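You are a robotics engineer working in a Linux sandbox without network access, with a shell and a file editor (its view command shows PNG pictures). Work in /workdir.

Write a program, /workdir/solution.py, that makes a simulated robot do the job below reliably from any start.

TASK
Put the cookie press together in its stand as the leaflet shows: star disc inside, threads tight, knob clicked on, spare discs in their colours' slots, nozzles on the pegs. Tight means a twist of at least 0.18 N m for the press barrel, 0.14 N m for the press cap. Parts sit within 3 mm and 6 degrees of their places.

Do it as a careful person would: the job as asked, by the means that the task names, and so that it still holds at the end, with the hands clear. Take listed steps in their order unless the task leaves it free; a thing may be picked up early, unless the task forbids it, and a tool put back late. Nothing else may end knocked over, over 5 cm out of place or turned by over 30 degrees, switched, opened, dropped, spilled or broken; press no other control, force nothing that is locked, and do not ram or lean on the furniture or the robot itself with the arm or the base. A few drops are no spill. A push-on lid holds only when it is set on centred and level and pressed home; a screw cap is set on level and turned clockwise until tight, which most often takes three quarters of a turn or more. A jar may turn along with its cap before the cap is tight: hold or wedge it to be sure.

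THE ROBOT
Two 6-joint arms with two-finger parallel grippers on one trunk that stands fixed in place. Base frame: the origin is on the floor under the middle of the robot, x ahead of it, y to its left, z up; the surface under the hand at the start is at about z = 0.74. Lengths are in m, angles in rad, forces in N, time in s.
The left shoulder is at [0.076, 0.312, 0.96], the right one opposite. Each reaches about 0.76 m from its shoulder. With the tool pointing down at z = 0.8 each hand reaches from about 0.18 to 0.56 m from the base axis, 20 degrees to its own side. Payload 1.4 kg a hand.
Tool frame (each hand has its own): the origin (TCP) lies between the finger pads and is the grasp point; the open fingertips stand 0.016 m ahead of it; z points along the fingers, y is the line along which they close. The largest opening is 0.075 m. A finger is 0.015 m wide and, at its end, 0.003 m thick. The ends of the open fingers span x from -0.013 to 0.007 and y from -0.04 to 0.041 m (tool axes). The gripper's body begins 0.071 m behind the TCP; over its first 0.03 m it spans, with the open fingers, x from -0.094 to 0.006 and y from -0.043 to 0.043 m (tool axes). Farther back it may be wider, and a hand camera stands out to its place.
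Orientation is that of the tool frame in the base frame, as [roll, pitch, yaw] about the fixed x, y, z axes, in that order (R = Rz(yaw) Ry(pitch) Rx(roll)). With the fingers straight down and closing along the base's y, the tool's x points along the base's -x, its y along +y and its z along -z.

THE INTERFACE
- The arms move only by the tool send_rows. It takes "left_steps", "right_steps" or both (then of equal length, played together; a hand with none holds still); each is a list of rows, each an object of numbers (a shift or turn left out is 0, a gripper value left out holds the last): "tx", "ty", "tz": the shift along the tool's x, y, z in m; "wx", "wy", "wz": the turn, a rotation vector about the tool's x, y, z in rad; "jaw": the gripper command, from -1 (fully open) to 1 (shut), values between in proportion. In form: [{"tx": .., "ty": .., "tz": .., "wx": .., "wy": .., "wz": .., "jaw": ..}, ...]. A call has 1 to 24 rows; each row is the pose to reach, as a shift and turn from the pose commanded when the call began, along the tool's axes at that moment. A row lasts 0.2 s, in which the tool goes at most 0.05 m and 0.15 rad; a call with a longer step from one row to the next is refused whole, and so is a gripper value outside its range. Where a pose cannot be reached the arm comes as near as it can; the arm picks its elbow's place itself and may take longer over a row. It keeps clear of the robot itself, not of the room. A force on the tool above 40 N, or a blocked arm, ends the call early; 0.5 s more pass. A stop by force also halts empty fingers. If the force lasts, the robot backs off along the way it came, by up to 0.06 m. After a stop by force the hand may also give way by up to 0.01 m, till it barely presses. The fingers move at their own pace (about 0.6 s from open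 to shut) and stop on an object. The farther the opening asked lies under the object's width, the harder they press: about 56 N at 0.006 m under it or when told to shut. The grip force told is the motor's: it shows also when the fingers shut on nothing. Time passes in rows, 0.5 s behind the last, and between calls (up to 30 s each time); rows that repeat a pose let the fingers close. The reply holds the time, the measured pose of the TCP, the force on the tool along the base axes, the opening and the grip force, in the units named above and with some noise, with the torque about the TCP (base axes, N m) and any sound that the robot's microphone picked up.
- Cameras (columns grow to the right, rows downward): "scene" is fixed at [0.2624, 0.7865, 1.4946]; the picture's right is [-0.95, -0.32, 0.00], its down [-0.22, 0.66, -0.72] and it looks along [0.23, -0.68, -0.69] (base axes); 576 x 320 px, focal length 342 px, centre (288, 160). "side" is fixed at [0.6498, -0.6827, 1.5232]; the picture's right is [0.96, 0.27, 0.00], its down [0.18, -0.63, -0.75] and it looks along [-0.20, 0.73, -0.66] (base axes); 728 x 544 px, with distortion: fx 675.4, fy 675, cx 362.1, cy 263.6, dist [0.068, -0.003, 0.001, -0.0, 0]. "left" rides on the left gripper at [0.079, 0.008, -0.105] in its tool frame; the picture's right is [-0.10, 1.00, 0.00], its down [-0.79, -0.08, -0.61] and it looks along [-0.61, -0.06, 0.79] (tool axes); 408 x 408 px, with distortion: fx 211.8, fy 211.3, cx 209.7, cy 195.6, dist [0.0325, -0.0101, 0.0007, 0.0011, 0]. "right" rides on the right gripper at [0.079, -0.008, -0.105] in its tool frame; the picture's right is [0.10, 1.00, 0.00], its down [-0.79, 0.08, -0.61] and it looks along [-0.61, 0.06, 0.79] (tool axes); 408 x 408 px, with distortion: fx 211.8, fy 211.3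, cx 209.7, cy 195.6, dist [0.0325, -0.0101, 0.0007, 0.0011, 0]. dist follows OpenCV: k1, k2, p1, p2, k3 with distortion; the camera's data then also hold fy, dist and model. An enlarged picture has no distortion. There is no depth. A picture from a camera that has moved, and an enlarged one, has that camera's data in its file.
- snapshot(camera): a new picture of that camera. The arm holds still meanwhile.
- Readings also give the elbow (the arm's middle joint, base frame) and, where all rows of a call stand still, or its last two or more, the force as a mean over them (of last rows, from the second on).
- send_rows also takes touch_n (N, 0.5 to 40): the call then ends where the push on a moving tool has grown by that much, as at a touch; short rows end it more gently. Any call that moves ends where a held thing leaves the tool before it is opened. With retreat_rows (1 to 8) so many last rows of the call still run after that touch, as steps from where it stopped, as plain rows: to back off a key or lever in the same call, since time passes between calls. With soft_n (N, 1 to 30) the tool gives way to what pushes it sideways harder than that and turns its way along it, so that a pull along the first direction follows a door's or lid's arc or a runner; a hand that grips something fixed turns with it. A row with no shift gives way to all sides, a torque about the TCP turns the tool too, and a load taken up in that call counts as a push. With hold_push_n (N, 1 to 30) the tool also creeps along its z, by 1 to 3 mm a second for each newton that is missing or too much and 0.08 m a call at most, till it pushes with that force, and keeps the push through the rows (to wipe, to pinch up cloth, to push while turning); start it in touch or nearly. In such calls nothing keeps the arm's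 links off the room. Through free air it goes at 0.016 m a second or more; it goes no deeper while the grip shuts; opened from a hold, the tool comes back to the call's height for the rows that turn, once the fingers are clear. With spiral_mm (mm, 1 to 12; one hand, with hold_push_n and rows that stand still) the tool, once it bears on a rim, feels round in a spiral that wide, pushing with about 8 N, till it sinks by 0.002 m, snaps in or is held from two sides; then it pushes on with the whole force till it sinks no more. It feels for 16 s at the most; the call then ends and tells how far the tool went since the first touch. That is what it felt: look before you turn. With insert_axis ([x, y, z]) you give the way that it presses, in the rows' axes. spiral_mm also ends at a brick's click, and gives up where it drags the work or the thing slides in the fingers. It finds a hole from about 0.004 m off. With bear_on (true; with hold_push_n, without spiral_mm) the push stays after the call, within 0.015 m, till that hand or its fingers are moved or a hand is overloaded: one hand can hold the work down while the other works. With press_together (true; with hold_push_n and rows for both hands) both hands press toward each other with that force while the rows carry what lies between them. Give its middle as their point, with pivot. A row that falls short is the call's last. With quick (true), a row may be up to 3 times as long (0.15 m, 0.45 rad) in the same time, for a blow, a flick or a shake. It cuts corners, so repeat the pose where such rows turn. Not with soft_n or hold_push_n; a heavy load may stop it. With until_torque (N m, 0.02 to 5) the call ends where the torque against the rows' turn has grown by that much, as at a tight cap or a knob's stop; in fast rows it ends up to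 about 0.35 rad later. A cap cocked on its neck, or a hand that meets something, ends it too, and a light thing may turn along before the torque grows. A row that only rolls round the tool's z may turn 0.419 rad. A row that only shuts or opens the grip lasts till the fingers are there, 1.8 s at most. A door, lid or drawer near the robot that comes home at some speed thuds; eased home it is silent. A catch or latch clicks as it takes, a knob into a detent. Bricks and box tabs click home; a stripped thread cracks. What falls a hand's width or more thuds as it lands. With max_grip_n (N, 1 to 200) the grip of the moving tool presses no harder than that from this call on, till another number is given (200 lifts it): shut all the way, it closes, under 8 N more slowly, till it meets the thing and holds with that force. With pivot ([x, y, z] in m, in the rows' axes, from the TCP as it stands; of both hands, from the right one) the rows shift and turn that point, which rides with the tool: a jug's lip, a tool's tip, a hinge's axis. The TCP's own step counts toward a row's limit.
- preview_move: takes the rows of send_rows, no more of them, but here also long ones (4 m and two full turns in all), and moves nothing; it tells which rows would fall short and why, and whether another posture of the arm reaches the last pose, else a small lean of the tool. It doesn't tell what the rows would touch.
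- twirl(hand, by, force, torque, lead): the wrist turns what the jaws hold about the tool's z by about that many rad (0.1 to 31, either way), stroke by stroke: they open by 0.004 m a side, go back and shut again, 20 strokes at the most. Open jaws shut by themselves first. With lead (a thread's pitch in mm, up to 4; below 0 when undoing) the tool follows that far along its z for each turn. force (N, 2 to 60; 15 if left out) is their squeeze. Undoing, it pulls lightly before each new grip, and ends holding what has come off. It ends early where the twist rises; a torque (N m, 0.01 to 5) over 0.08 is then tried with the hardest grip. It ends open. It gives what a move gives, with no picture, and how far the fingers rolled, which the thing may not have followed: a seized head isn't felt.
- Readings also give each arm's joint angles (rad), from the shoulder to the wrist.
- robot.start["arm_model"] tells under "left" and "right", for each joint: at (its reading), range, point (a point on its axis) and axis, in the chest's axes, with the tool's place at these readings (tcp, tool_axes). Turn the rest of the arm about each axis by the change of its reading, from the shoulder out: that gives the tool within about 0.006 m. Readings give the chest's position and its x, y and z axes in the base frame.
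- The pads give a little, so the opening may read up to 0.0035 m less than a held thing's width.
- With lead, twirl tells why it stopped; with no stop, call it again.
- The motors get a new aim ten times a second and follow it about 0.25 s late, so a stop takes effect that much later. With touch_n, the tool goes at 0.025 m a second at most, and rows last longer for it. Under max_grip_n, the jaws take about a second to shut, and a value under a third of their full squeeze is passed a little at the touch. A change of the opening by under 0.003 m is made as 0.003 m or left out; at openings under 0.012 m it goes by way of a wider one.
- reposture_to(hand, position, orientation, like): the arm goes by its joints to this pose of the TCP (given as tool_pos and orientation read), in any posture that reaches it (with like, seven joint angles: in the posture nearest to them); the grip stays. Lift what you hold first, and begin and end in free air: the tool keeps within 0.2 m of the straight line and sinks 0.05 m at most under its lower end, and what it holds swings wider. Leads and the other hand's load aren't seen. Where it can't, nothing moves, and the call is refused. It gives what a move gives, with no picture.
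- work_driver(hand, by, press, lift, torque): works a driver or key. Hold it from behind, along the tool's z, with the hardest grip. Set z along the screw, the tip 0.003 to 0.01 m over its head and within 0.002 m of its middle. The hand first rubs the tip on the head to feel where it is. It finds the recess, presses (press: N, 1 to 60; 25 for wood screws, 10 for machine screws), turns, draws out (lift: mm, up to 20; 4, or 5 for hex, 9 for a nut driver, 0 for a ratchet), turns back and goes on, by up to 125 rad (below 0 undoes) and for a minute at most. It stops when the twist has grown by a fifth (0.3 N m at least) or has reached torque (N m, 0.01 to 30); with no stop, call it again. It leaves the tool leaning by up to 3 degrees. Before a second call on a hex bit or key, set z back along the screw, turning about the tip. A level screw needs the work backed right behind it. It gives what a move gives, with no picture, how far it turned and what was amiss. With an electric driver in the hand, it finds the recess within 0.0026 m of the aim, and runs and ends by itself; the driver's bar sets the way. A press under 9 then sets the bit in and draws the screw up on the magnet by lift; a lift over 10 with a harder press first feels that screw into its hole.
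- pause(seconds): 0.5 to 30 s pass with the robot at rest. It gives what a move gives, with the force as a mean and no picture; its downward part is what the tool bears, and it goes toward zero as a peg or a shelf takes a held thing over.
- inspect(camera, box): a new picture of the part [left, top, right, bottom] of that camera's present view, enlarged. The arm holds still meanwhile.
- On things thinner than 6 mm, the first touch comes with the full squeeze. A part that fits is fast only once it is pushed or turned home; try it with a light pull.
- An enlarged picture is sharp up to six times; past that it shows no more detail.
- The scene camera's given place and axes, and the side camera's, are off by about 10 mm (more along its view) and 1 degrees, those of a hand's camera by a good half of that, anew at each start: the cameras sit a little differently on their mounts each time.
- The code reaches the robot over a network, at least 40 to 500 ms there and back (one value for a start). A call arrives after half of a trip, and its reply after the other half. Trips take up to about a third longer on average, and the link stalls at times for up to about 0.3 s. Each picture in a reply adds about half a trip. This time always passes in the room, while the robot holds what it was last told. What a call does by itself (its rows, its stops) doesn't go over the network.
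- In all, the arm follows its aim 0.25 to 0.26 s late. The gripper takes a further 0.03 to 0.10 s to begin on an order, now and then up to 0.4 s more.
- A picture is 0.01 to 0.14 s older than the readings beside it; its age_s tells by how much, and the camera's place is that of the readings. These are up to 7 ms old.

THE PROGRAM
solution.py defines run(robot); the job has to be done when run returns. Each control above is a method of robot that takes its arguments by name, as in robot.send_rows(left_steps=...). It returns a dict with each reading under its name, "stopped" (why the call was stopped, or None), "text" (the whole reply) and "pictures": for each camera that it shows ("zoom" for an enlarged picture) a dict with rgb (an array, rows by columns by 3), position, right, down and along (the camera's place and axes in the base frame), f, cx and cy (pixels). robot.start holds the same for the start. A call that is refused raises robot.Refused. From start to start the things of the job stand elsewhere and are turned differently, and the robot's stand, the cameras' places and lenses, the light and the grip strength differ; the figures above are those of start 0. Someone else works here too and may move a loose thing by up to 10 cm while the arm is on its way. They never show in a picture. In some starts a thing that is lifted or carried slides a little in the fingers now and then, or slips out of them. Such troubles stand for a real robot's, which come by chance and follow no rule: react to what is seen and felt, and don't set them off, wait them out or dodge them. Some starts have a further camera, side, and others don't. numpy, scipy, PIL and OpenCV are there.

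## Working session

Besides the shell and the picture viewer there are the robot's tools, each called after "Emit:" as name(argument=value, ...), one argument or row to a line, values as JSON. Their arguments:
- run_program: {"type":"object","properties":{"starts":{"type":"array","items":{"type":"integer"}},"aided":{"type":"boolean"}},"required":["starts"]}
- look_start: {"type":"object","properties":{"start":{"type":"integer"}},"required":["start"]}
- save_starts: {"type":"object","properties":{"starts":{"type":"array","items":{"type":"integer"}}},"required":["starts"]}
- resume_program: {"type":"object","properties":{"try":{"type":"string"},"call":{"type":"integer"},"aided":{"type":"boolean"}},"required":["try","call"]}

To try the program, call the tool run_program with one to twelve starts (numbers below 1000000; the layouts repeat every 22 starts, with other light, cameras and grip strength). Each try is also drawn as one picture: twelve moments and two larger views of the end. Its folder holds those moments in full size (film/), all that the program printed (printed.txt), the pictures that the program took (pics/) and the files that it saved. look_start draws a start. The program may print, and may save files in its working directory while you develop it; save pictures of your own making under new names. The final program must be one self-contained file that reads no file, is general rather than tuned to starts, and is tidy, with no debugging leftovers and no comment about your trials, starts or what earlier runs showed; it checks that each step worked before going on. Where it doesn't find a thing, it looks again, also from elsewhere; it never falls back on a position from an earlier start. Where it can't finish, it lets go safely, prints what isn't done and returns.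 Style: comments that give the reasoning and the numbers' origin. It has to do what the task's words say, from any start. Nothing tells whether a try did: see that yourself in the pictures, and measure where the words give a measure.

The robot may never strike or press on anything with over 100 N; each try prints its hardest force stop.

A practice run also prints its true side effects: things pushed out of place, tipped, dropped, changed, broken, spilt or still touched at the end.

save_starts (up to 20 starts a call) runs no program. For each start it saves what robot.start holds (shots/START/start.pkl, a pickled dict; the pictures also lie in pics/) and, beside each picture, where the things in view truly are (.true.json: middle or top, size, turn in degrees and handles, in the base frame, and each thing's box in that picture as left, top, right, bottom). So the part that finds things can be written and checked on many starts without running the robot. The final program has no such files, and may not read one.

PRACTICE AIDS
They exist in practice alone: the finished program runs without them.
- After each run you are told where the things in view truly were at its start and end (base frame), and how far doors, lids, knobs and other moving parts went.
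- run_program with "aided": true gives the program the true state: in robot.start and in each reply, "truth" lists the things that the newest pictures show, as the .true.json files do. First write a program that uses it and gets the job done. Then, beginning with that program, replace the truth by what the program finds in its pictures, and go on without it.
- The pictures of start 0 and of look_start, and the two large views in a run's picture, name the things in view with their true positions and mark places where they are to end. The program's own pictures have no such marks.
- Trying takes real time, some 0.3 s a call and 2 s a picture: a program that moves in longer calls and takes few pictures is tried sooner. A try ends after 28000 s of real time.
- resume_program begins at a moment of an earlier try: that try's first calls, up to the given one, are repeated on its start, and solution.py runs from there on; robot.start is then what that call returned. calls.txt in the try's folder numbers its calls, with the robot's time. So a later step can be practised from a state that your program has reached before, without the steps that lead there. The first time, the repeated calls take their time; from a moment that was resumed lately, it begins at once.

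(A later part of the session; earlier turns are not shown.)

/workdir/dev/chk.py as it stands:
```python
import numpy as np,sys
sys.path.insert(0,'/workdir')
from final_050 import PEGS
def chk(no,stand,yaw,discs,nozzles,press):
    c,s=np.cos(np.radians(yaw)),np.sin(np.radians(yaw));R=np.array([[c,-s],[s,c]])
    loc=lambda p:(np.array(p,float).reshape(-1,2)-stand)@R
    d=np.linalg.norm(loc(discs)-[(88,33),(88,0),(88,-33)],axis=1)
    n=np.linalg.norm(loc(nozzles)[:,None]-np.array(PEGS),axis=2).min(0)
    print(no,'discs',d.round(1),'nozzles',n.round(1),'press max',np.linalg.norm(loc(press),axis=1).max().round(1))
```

View /workdir/dev/m.png

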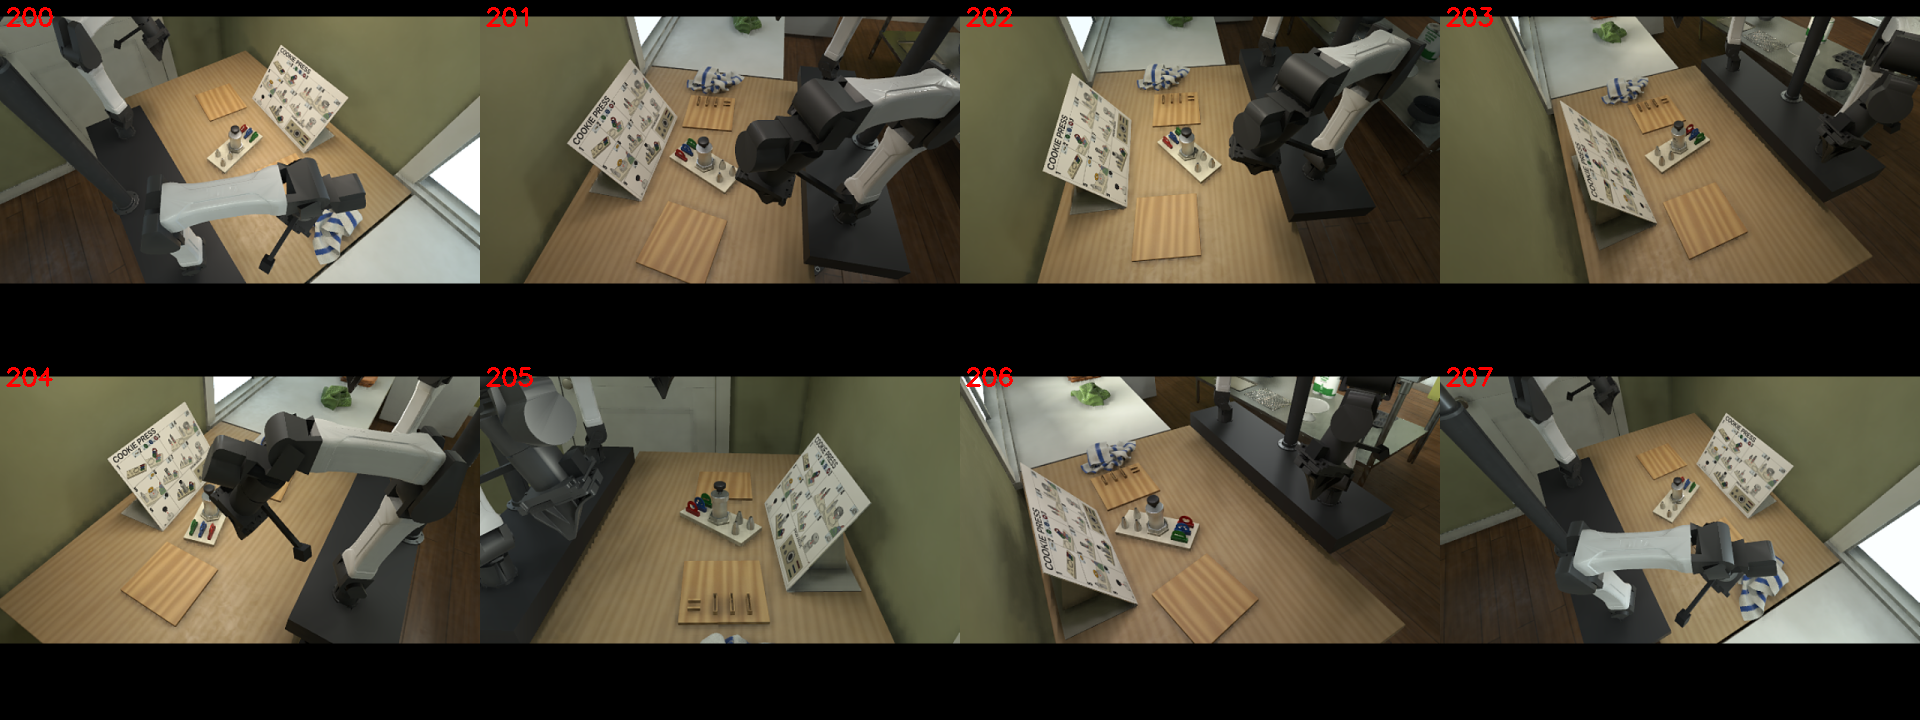

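Emit:
run_program(
  starts=[208,209,210,211,212,213,214,215],
)

```text
start 208: the program ran to its end; ended at 1334 s after 1318 calls; force stops 0; side effects: none; picture: runs/051_start208/film.png
truly, at the start (base frame, m): cookie press stand middle [0.485, -0.029, 0.756], turned -6.0 degrees; six-sided press ring middle [0.431, 0.17, 0.76], turned 50.0 degrees; star disc middle [0.485, -0.329, 0.761], turned 104.0 degrees; heart disc middle [0.535, -0.331, 0.773], turned 84.0 degrees; flower disc middle [0.615, -0.339, 0.773], turned 84.0 degrees; bar disc middle [0.575, -0.335, 0.773], turned 84.0 degrees; press plunger middle [0.637, -0.261, 0.806], turned 172.0 degrees; icing nozzle middle [0.534, 0.253, 0.771], turned -3.0 degrees; icing nozzle middle [0.429, 0.272, 0.771], turned -153.0 degrees; icing nozzle middle [0.601, 0.27, 0.771], turned -76.0 degrees; press barrel middle [0.602, 0.338, 0.773], turned -116.0 degrees; press cap middle [0.573, 0.197, 0.758], turned 92.0 degrees; press knob middle [0.479, -0.247, 0.763], turned 126.0 degrees; plain drying board middle [0.521, 0.247, 0.745], turned -88.0 degrees; striped tea towel middle [0.57, -0.53, 0.763], its own corners [[0.57, -0.562, 0.741], [0.68, -0.47, 0.749], [0.567, -0.475, 0.779], [0.414, -0.619, 0.741]], 21% lying open
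truly, at the end (base frame, m): cookie press stand middle [0.485, -0.029, 0.756], turned -6.0 degrees; six-sided press ring middle [0.485, -0.029, 0.768], turned 50.0 degrees; star disc middle [0.486, -0.029, 0.762], turned 118.0 degrees; heart disc middle [0.577, -0.007, 0.782], turned 174.0 degrees; flower disc middle [0.573, -0.039, 0.782], turned 173.0 degrees; bar disc middle [0.569, -0.072, 0.782], turned 174.0 degrees; press plunger middle [0.485, -0.03, 0.819], turned -163.0 degrees; icing nozzle middle [0.377, -0.042, 0.779], turned 142.0 degrees; icing nozzle middle [0.423, -0.045, 0.779], turned 145.0 degrees; icing nozzle middle [0.403, 0.006, 0.779], turned -107.0 degrees; press barrel middle [0.485, -0.029, 0.805], turned 122.0 degrees; press cap middle [0.485, -0.029, 0.844], turned 44.0 degrees; press knob middle [0.485, -0.03, 0.877], turned 174.0 degrees; plain drying board middle [0.521, 0.247, 0.745], turned -88.0 degrees; striped tea towel middle [0.57, -0.53, 0.763], its own corners [[0.57, -0.562, 0.741], [0.68, -0.47, 0.749], [0.567, -0.475, 0.779], [0.414, -0.619, 0.741]], 21% lying open; slotted drying board middle [0.559, -0.279, 0.752], turned -96.0 degrees
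As last measured: red disc 0.6 mm 1 deg, blue disc 0.4 mm 1 deg, green disc 0.7 mm 1 deg, first nozzle 1.6 mm 1 deg, second nozzle 1.3 mm 1 deg, third nozzle 0.8 mm 1 deg, ring 1.0 mm 1 deg, star disc 1.6 mm 1 deg, barrel 0.5 mm 0 deg, barrel's twist 0.83 N m, plunger 0.5 mm 0 deg, cap 0.3 mm 1 deg, cap's twist 0.38 N m, knob 0.9 mm 0 deg
The cookie press is put together.

start 209: the program ran to its end; ended at 1488 s after 1464 calls; force stops 0; side effects: none; picture: runs/051_start209/film.png
truly, at the start (base frame, m): cookie press stand middle [0.497, 0.075, 0.756], turned 142.0 degrees; six-sided press ring middle [0.484, 0.289, 0.76], turned 93.0 degrees; star disc middle [0.489, -0.271, 0.761], turned 105.0 degrees; heart disc middle [0.539, -0.272, 0.773], turned 85.0 degrees; flower disc middle [0.618, -0.279, 0.773], turned 85.0 degrees; bar disc middle [0.578, -0.276, 0.773], turned 85.0 degrees; press plunger middle [0.609, -0.134, 0.806], turned 174.0 degrees; icing nozzle middle [0.628, 0.367, 0.771], turned 110.0 degrees; icing nozzle middle [0.453, 0.368, 0.771], turned 126.0 degrees; icing nozzle middle [0.523, 0.355, 0.771], turned -77.0 degrees; press barrel middle [0.573, 0.413, 0.774], turned -89.0 degrees; press cap middle [0.586, 0.304, 0.758], turned 0.0 degrees; press knob middle [0.493, -0.109, 0.763], turned 169.0 degrees; striped tea towel middle [0.57, -0.43, 0.763], its own corners [[0.57, -0.462, 0.741], [0.68, -0.37, 0.749], [0.567, -0.375, 0.779], [0.414, -0.519, 0.741]], 21% lying open; plain drying board middle [0.55, 0.336, 0.745], turned -99.0 degrees; slotted drying board middle [0.563, -0.219, 0.752], turned -95.0 degrees
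truly, at the end (base frame, m): cookie press stand middle [0.497, 0.075, 0.756], turned 142.0 degrees; six-sided press ring middle [0.497, 0.075, 0.768], turned -101.0 degrees; star disc middle [0.498, 0.076, 0.762], turned 111.0 degrees; heart disc middle [0.405, 0.104, 0.782], turned 143.0 degrees; flower disc middle [0.427, 0.128, 0.782], turned 142.0 degrees; bar disc middle [0.447, 0.155, 0.782], turned 144.0 degrees; press plunger middle [0.497, 0.075, 0.819], turned -161.0 degrees; icing nozzle middle [0.595, 0.029, 0.779], turned 16.0 degrees; icing nozzle middle [0.559, 0.057, 0.779], turned 43.0 degrees; icing nozzle middle [0.547, 0.002, 0.779], turned -120.0 degrees; press barrel middle [0.497, 0.075, 0.805], turned 168.0 degrees; press cap middle [0.497, 0.075, 0.844], turned 104.0 degrees; press knob middle [0.498, 0.076, 0.877], turned -154.0 degrees; striped tea towel middle [0.57, -0.43, 0.763], its own corners [[0.57, -0.462, 0.741], [0.68, -0.37, 0.749], [0.567, -0.375, 0.779], [0.414, -0.519, 0.741]], 21% lying open; plain drying board middle [0.55, 0.336, 0.745], turned -99.0 degrees
Setback: the blue disc does not sit right
Setback: the third nozzle does not sit right
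Setback: the ring is not where it should be
As last measured: red disc 2.1 mm 1 deg, blue disc 0.7 mm 1 deg, green disc 1.0 mm 2 deg, first nozzle 0.9 mm 1 deg, second nozzle 0.9 mm 1 deg, third nozzle 1.1 mm 1 deg, ring 0.8 mm 1 deg, star disc 1.3 mm 1 deg, barrel 0.2 mm 0 deg, barrel's twist 0.58 N m, plunger 0.4 mm 0 deg, cap 0.4 mm 1 deg, cap's twist 0.28 N m, knob 1.5 mm 0 deg
The cookie press is put together.

start 210: the program ran to its end; ended at 1661 s after 1519 calls; force stops 0; side effects: none; picture: runs/051_start210/film.png
truly, at the start (base frame, m): cookie press stand middle [0.48, 0.038, 0.756], turned 5.0 degrees; six-sided press ring middle [0.445, 0.28, 0.76], turned -80.0 degrees; star disc middle [0.461, -0.311, 0.761], turned 111.0 degrees; heart disc middle [0.511, -0.307, 0.773], turned 91.0 degrees; flower disc middle [0.591, -0.307, 0.773], turned 91.0 degrees; bar disc middle [0.551, -0.307, 0.773], turned 91.0 degrees; press plunger middle [0.533, -0.174, 0.806], turned -30.0 degrees; icing nozzle middle [0.371, 0.374, 0.75], turned -48.0 degrees; icing nozzle middle [0.506, 0.4, 0.771], turned 174.0 degrees; icing nozzle middle [0.569, 0.323, 0.771], turned 147.0 degrees; press barrel middle [0.631, 0.331, 0.774], turned 169.0 degrees; press cap middle [0.569, 0.215, 0.758], turned -32.0 degrees; press knob middle [0.634, -0.263, 0.763], turned 4.0 degrees; plain drying board middle [0.533, 0.31, 0.745], turned -92.0 degrees; striped tea towel middle [0.57, -0.48, 0.763], its own corners [[0.57, -0.512, 0.741], [0.68, -0.42, 0.749], [0.567, -0.425, 0.779], [0.414, -0.569, 0.741]], 21% lying open; slotted drying board middle [0.53, -0.252, 0.752], turned -89.0 degrees
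truly, at the end (base frame, m): cookie press stand middle [0.48, 0.038, 0.756], turned 5.0 degrees; six-sided press ring middle [0.48, 0.038, 0.768], turned -119.0 degrees; star disc middle [0.48, 0.038, 0.762], turned -47.0 degrees; heart disc middle [0.567, 0.078, 0.781], turned -175.0 degrees; flower disc middle [0.568, 0.045, 0.782], turned 4.0 degrees; bar disc middle [0.57, 0.012, 0.782], turned 4.0 degrees; press plunger middle [0.48, 0.038, 0.819], turned -8.0 degrees; icing nozzle middle [0.393, 0.056, 0.779], turned -33.0 degrees; icing nozzle middle [0.421, 0.01, 0.779], turned 122.0 degrees; icing nozzle middle [0.377, 0.007, 0.779], turned 114.0 degrees; press barrel middle [0.48, 0.038, 0.805], turned -162.0 degrees; press cap middle [0.48, 0.038, 0.844], turned -120.0 degrees; press knob middle [0.48, 0.038, 0.877], turned 32.0 degrees; striped tea towel middle [0.57, -0.48, 0.763], its own corners [[0.57, -0.512, 0.741], [0.68, -0.42, 0.749], [0.567, -0.425, 0.779], [0.414, -0.569, 0.741]], 21% lying open; slotted drying board middle [0.53, -0.253, 0.752], turned -90.0 degrees; plain drying board middle [0.533, 0.31, 0.745], turned -92.0 degrees
Setback: the blue disc does not go in
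As last measured: red disc 1.2 mm 0 deg, blue disc 0.2 mm 0 deg, green disc 0.4 mm 0 deg, first nozzle 1.5 mm 1 deg, second nozzle 1.0 mm 1 deg, third nozzle 1.4 mm 0 deg, ring 0.7 mm 0 deg, star disc 1.0 mm 1 deg, barrel 0.2 mm 0 deg, barrel's twist 0.66 N m, plunger 0.4 mm 0 deg, cap 0.2 mm 0 deg, cap's twist 0.81 N m, knob 0.6 mm 1 deg
The cookie press is put together.

start 211: the program ran to its end; ended at 1439 s after 1386 calls; force stops 0; side effects: none; picture: runs/051_start211/film.png
truly, at the start (base frame, m): cookie press stand middle [0.56, 0.117, 0.756], turned -120.0 degrees; six-sided press ring middle [0.529, 0.397, 0.76], turned -33.0 degrees; star disc middle [0.463, -0.225, 0.761], turned 113.0 degrees; heart disc middle [0.513, -0.22, 0.773], turned 93.0 degrees; flower disc middle [0.593, -0.216, 0.773], turned 93.0 degrees; bar disc middle [0.553, -0.218, 0.773], turned 93.0 degrees; press plunger middle [0.328, -0.102, 0.753], turned 133.0 degrees; icing nozzle middle [0.573, 0.302, 0.771], turned 115.0 degrees; icing nozzle middle [0.599, 0.547, 0.75], turned 43.0 degrees; icing nozzle middle [0.436, 0.484, 0.771], turned 77.0 degrees; press barrel middle [0.515, 0.51, 0.772], turned 95.0 degrees; press cap middle [0.638, 0.403, 0.757], turned 130.0 degrees; press knob middle [0.619, -0.122, 0.763], turned 6.0 degrees; slotted drying board middle [0.531, -0.164, 0.752], turned -87.0 degrees; plain drying board middle [0.528, 0.395, 0.745], turned -90.0 degrees; striped tea towel middle [0.57, -0.38, 0.763], its own corners [[0.57, -0.412, 0.741], [0.68, -0.32, 0.749], [0.567, -0.325, 0.779], [0.414, -0.469, 0.741]], 21% lying open
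truly, at the end (base frame, m): cookie press stand middle [0.56, 0.117, 0.756], turned -120.0 degrees; six-sided press ring middle [0.56, 0.117, 0.768], turned -63.0 degrees; star disc middle [0.56, 0.116, 0.762], turned 122.0 degrees; heart disc middle [0.543, 0.025, 0.782], turned -120.0 degrees; flower disc middle [0.515, 0.041, 0.782], turned 61.0 degrees; bar disc middle [0.487, 0.058, 0.782], turned -120.0 degrees; press plunger middle [0.561, 0.118, 0.819], turned 47.0 degrees; icing nozzle middle [0.592, 0.22, 0.779], turned 99.0 degrees; icing nozzle middle [0.625, 0.178, 0.779], turned -48.0 degrees; icing nozzle middle [0.568, 0.181, 0.779], turned 52.0 degrees; press barrel middle [0.56, 0.117, 0.805], turned 167.0 degrees; press cap middle [0.56, 0.117, 0.844], turned 111.0 degrees; press knob middle [0.561, 0.118, 0.877], turned 80.0 degrees; plain drying board middle [0.528, 0.395, 0.745], turned -90.0 degrees; striped tea towel middle [0.57, -0.38, 0.763], its own corners [[0.57, -0.412, 0.741], [0.68, -0.32, 0.749], [0.567, -0.325, 0.779], [0.414, -0.469, 0.741]], 21% lying open
As last measured: red disc 1.2 mm 1 deg, blue disc 0.4 mm 1 deg, green disc 0.6 mm 1 deg, first nozzle 0.9 mm 1 deg, second nozzle 1.3 mm 0 deg, third nozzle 0.6 mm 0 deg, ring 0.4 mm 0 deg, star disc 0.5 mm 1 deg, barrel 0.4 mm 0 deg, barrel's twist 0.52 N m, plunger 0.7 mm 0 deg, cap 0.1 mm 1 deg, cap's twist 0.46 N m, knob 0.9 mm 0 deg
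The cookie press is put together.

start 212: the program ran to its end; ended at 1437 s after 1394 calls; force stops 0; side effects: none; picture: runs/051_start212/film.png
truly, at the start (base frame, m): cookie press stand middle [0.474, 0.184, 0.756], turned -160.0 degrees; six-sided press ring middle [0.449, 0.381, 0.76], turned 95.0 degrees; star disc middle [0.433, -0.16, 0.761], turned 104.0 degrees; heart disc middle [0.483, -0.163, 0.773], turned 84.0 degrees; flower disc middle [0.563, -0.172, 0.773], turned 84.0 degrees; bar disc middle [0.523, -0.167, 0.773], turned 84.0 degrees; press plunger middle [0.539, -0.047, 0.806], turned -120.0 degrees; icing nozzle middle [0.454, 0.514, 0.771], turned 83.0 degrees; icing nozzle middle [0.424, 0.454, 0.771], turned -120.0 degrees; icing nozzle middle [0.684, 0.444, 0.75], turned -75.0 degrees; press barrel middle [0.562, 0.43, 0.774], turned -125.0 degrees; press cap middle [0.553, 0.342, 0.758], turned 140.0 degrees; press knob middle [0.44, -0.047, 0.763], turned 9.0 degrees; striped tea towel middle [0.57, -0.33, 0.763], its own corners [[0.57, -0.362, 0.741], [0.68, -0.27, 0.749], [0.567, -0.275, 0.779], [0.414, -0.419, 0.741]], 21% lying open; plain drying board middle [0.514, 0.431, 0.745], turned -97.0 degrees
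truly, at the end (base frame, m): cookie press stand middle [0.474, 0.185, 0.756], turned -160.0 degrees; six-sided press ring middle [0.474, 0.185, 0.768], turned 17.0 degrees; star disc middle [0.474, 0.185, 0.762], turned 94.0 degrees; heart disc middle [0.404, 0.123, 0.781], turned 20.0 degrees; flower disc middle [0.39, 0.153, 0.781], turned -160.0 degrees; bar disc middle [0.379, 0.185, 0.781], turned 20.0 degrees; press plunger middle [0.474, 0.185, 0.819], turned -109.0 degrees; icing nozzle middle [0.563, 0.244, 0.779], turned 47.0 degrees; icing nozzle middle [0.522, 0.228, 0.779], turned -154.0 degrees; icing nozzle middle [0.562, 0.19, 0.779], turned -88.0 degrees; press barrel middle [0.474, 0.185, 0.805], turned 34.0 degrees; press cap middle [0.474, 0.185, 0.844], turned 92.0 degrees; press knob middle [0.475, 0.185, 0.877], turned 34.0 degrees; plain drying board middle [0.514, 0.431, 0.745], turned -97.0 degrees; striped tea towel middle [0.57, -0.33, 0.763], its own corners [[0.57, -0.362, 0.741], [0.68, -0.27, 0.749], [0.567, -0.275, 0.779], [0.414, -0.419, 0.741]], 21% lying open
As last measured: red disc 0.8 mm 0 deg, blue disc 1.7 mm 0 deg, green disc 1.3 mm 0 deg, first nozzle 0.7 mm 1 deg, second nozzle 2.0 mm 1 deg, third nozzle 1.1 mm 0 deg, ring 1.0 mm 1 deg, star disc 0.9 mm 0 deg, barrel 0.1 mm 0 deg, barrel's twist 0.68 N m, plunger 0.3 mm 0 deg, cap 0.1 mm 0 deg, cap's twist 0.56 N m, knob 0.6 mm 0 deg
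The cookie press is put together.

start 213: the program ran to its end; ended at 1468 s after 1283 calls; force stops 0; side effects: none; picture: runs/051_start213/film.png
truly, at the start (base frame, m): cookie press stand middle [0.45, 0.068, 0.756], turned 166.0 degrees; six-sided press ring middle [0.47, 0.327, 0.76], turned 158.0 degrees; star disc middle [0.46, -0.234, 0.761], turned 120.0 degrees; heart disc middle [0.509, -0.222, 0.773], turned 100.0 degrees; flower disc middle [0.588, -0.209, 0.773], turned 100.0 degrees; bar disc middle [0.548, -0.216, 0.773], turned 100.0 degrees; press plunger middle [0.596, -0.089, 0.806], turned 71.0 degrees; icing nozzle middle [0.423, 0.489, 0.771], turned 169.0 degrees; icing nozzle middle [0.503, 0.481, 0.771], turned 151.0 degrees; icing nozzle middle [0.552, 0.467, 0.771], turned 55.0 degrees; press barrel middle [0.611, 0.496, 0.773], turned -143.0 degrees; press cap middle [0.627, 0.375, 0.758], turned -104.0 degrees; press knob middle [0.421, -0.121, 0.763], turned 112.0 degrees; striped tea towel middle [0.57, -0.38, 0.763], its own corners [[0.57, -0.412, 0.741], [0.68, -0.32, 0.749], [0.567, -0.325, 0.779], [0.414, -0.469, 0.741]], 21% lying open; plain drying board middle [0.529, 0.419, 0.745], turned -87.0 degrees; slotted drying board middle [0.52, -0.165, 0.752], turned -80.0 degrees
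truly, at the end (base frame, m): cookie press stand middle [0.45, 0.068, 0.756], turned 166.0 degrees; six-sided press ring middle [0.45, 0.068, 0.768], turned 163.0 degrees; star disc middle [0.45, 0.067, 0.762], turned 129.0 degrees; heart disc middle [0.358, 0.057, 0.782], turned -14.0 degrees; flower disc middle [0.364, 0.088, 0.782], turned 166.0 degrees; bar disc middle [0.372, 0.121, 0.782], turned 167.0 degrees; press plunger middle [0.45, 0.067, 0.819], turned 87.0 degrees; icing nozzle middle [0.513, 0.077, 0.779], turned 141.0 degrees; icing nozzle middle [0.557, 0.066, 0.779], turned 111.0 degrees; icing nozzle middle [0.526, 0.022, 0.779], turned 5.0 degrees; press barrel middle [0.45, 0.068, 0.805], turned -138.0 degrees; press cap middle [0.45, 0.068, 0.844], turned -168.0 degrees; press knob middle [0.45, 0.067, 0.877], turned 172.0 degrees; plain drying board middle [0.529, 0.419, 0.745], turned -87.0 degrees; striped tea towel middle [0.57, -0.38, 0.763], its own corners [[0.57, -0.412, 0.741], [0.68, -0.32, 0.749], [0.567, -0.325, 0.779], [0.414, -0.469, 0.741]], 21% lying open
As last measured: red disc 1.0 mm 0 deg, blue disc 0.5 mm 1 deg, green disc 0.5 mm 1 deg, first nozzle 1.4 mm 1 deg, second nozzle 1.1 mm 0 deg, third nozzle 0.8 mm 0 deg, ring 0.8 mm 1 deg, star disc 1.3 mm 0 deg, barrel 0.4 mm 0 deg, barrel's twist 0.61 N m, plunger 0.4 mm 0 deg, cap 0.4 mm 0 deg, cap's twist 0.58 N m, knob 0.7 mm 0 deg
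The cookie press is put together.

start 214: the program ran to its end; ended at 2031 s after 1816 calls; force stops 0; side effects: none; picture: runs/051_start214/film.png
truly, at the start (base frame, m): cookie press stand middle [0.531, 0.03, 0.756], turned -2.0 degrees; six-sided press ring middle [0.458, 0.223, 0.76], turned -105.0 degrees; star disc middle [0.417, -0.306, 0.761], turned 96.0 degrees; heart disc middle [0.467, -0.314, 0.773], turned 76.0 degrees; flower disc middle [0.544, -0.333, 0.773], turned 76.0 degrees; bar disc middle [0.506, -0.324, 0.773], turned 76.0 degrees; press plunger middle [0.575, -0.197, 0.806], turned 122.0 degrees; icing nozzle middle [0.433, 0.385, 0.771], turned 60.0 degrees; icing nozzle middle [0.616, 0.21, 0.771], turned -147.0 degrees; icing nozzle middle [0.637, 0.273, 0.771], turned 97.0 degrees; press barrel middle [0.615, 0.388, 0.774], turned -155.0 degrees; press cap middle [0.549, 0.266, 0.758], turned 4.0 degrees; press knob middle [0.502, -0.248, 0.763], turned -52.0 degrees; slotted drying board middle [0.499, -0.266, 0.752], turned -104.0 degrees; plain drying board middle [0.543, 0.299, 0.745], turned -85.0 degrees
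truly, at the end (base frame, m): cookie press stand middle [0.531, 0.03, 0.756], turned -2.0 degrees; six-sided press ring middle [0.531, 0.03, 0.768], turned -125.0 degrees; star disc middle [0.531, 0.03, 0.762], turned 53.0 degrees; heart disc middle [0.62, 0.061, 0.781], turned -1.0 degrees; flower disc middle [0.619, 0.028, 0.782], turned 179.0 degrees; bar disc middle [0.617, -0.005, 0.781], turned 179.0 degrees; press plunger middle [0.531, 0.03, 0.819], turned 142.0 degrees; icing nozzle middle [0.469, 0.008, 0.779], turned 15.0 degrees; icing nozzle middle [0.424, 0.009, 0.779], turned -174.0 degrees; icing nozzle middle [0.445, 0.059, 0.779], turned 74.0 degrees; press barrel middle [0.531, 0.03, 0.805], turned 98.0 degrees; press cap middle [0.531, 0.03, 0.844], turned -24.0 degrees; press knob middle [0.531, 0.03, 0.877], turned -49.0 degrees; slotted drying board middle [0.498, -0.265, 0.752], turned -104.0 degrees; striped tea towel middle [0.57, -0.48, 0.763], its own corners [[0.57, -0.512, 0.741], [0.68, -0.42, 0.749], [0.567, -0.425, 0.779], [0.414, -0.569, 0.741]], 21% lying open; plain drying board middle [0.543, 0.299, 0.745], turned -85.0 degrees
Setback: the red disc does not sit right
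Setback: the blue disc does not sit right
Setback: the blue disc does not sit right
As last measured: red disc 0.9 mm 1 deg, blue disc 0.4 mm 1 deg, green disc 1.5 mm 1 deg, first nozzle 1.3 mm 0 deg, second nozzle 1.0 mm 0 deg, third nozzle 1.0 mm 0 deg, ring 0.8 mm 1 deg, star disc 1.3 mm 1 deg, barrel 0.2 mm 0 deg, barrel's twist 0.58 N m, plunger 0.8 mm 0 deg, cap 0.1 mm 0 deg, cap's twist 0.40 N m, knob 0.5 mm 1 deg
The cookie press is put together.

start 215: the program ran to its end; ended at 1524 s after 1321 calls; force stops 0; side effects: none; picture: runs/051_start215/film.png
truly, at the start (base frame, m): cookie press stand middle [0.519, 0.067, 0.756], turned -83.0 degrees; six-sided press ring middle [0.421, 0.307, 0.76], turned 129.0 degrees; star disc middle [0.448, -0.251, 0.761], turned 111.0 degrees; heart disc middle [0.498, -0.247, 0.773], turned 91.0 degrees; flower disc middle [0.578, -0.246, 0.773], turned 91.0 degrees; bar disc middle [0.538, -0.246, 0.773], turned 91.0 degrees; press plunger middle [0.606, -0.168, 0.806], turned 107.0 degrees; icing nozzle middle [0.435, 0.428, 0.771], turned 20.0 degrees; icing nozzle middle [0.541, 0.347, 0.771], turned 32.0 degrees; icing nozzle middle [0.62, 0.357, 0.771], turned -24.0 degrees; press barrel middle [0.553, 0.428, 0.774], turned -54.0 degrees; press cap middle [0.581, 0.27, 0.758], turned 167.0 degrees; press knob middle [0.621, -0.257, 0.763], turned -59.0 degrees; plain drying board middle [0.52, 0.343, 0.745], turned -82.0 degrees; striped tea towel middle [0.57, -0.43, 0.763], its own corners [[0.57, -0.462, 0.741], [0.68, -0.37, 0.749], [0.567, -0.375, 0.779], [0.414, -0.519, 0.741]], 21% lying open; slotted drying board middle [0.517, -0.192, 0.752], turned -89.0 degrees
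truly, at the end (base frame, m): cookie press stand middle [0.519, 0.067, 0.756], turned -83.0 degrees; six-sided press ring middle [0.519, 0.067, 0.768], turned 94.0 degrees; star disc middle [0.519, 0.067, 0.762], turned 176.0 degrees; heart disc middle [0.562, -0.016, 0.781], turned 97.0 degrees; flower disc middle [0.529, -0.02, 0.782], turned 97.0 degrees; bar disc middle [0.497, -0.025, 0.781], turned -83.0 degrees; press plunger middle [0.52, 0.068, 0.819], turned 124.0 degrees; icing nozzle middle [0.482, 0.169, 0.779], turned 2.0 degrees; icing nozzle middle [0.534, 0.155, 0.779], turned 16.0 degrees; icing nozzle middle [0.487, 0.124, 0.779], turned -53.0 degrees; press barrel middle [0.519, 0.067, 0.805], turned 158.0 degrees; press cap middle [0.519, 0.067, 0.844], turned 95.0 degrees; press knob middle [0.52, 0.068, 0.877], turned -18.0 degrees; plain drying board middle [0.52, 0.343, 0.745], turned -82.0 degrees; striped tea towel middle [0.57, -0.43, 0.763], its own corners [[0.57, -0.462, 0.741], [0.68, -0.37, 0.749], [0.567, -0.375, 0.779], [0.414, -0.519, 0.741]], 21% lying open; slotted drying board middle [0.517, -0.191, 0.752], turned -89.0 degrees
As last measured: red disc 0.5 mm 1 deg, blue disc 0.7 mm 0 deg, green disc 0.8 mm 1 deg, first nozzle 0.7 mm 1 deg, second nozzle 1.2 mm 1 deg, third nozzle 1.2 mm 1 deg, ring 0.8 mm 1 deg, star disc 1.0 mm 1 deg, barrel 0.3 mm 0 deg, barrel's twist 0.64 N m, plunger 0.6 mm 1 deg, cap 0.3 mm 0 deg, cap's twist 0.57 N m, knob 1.2 mm 1 deg
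The cookie press is put together.
```

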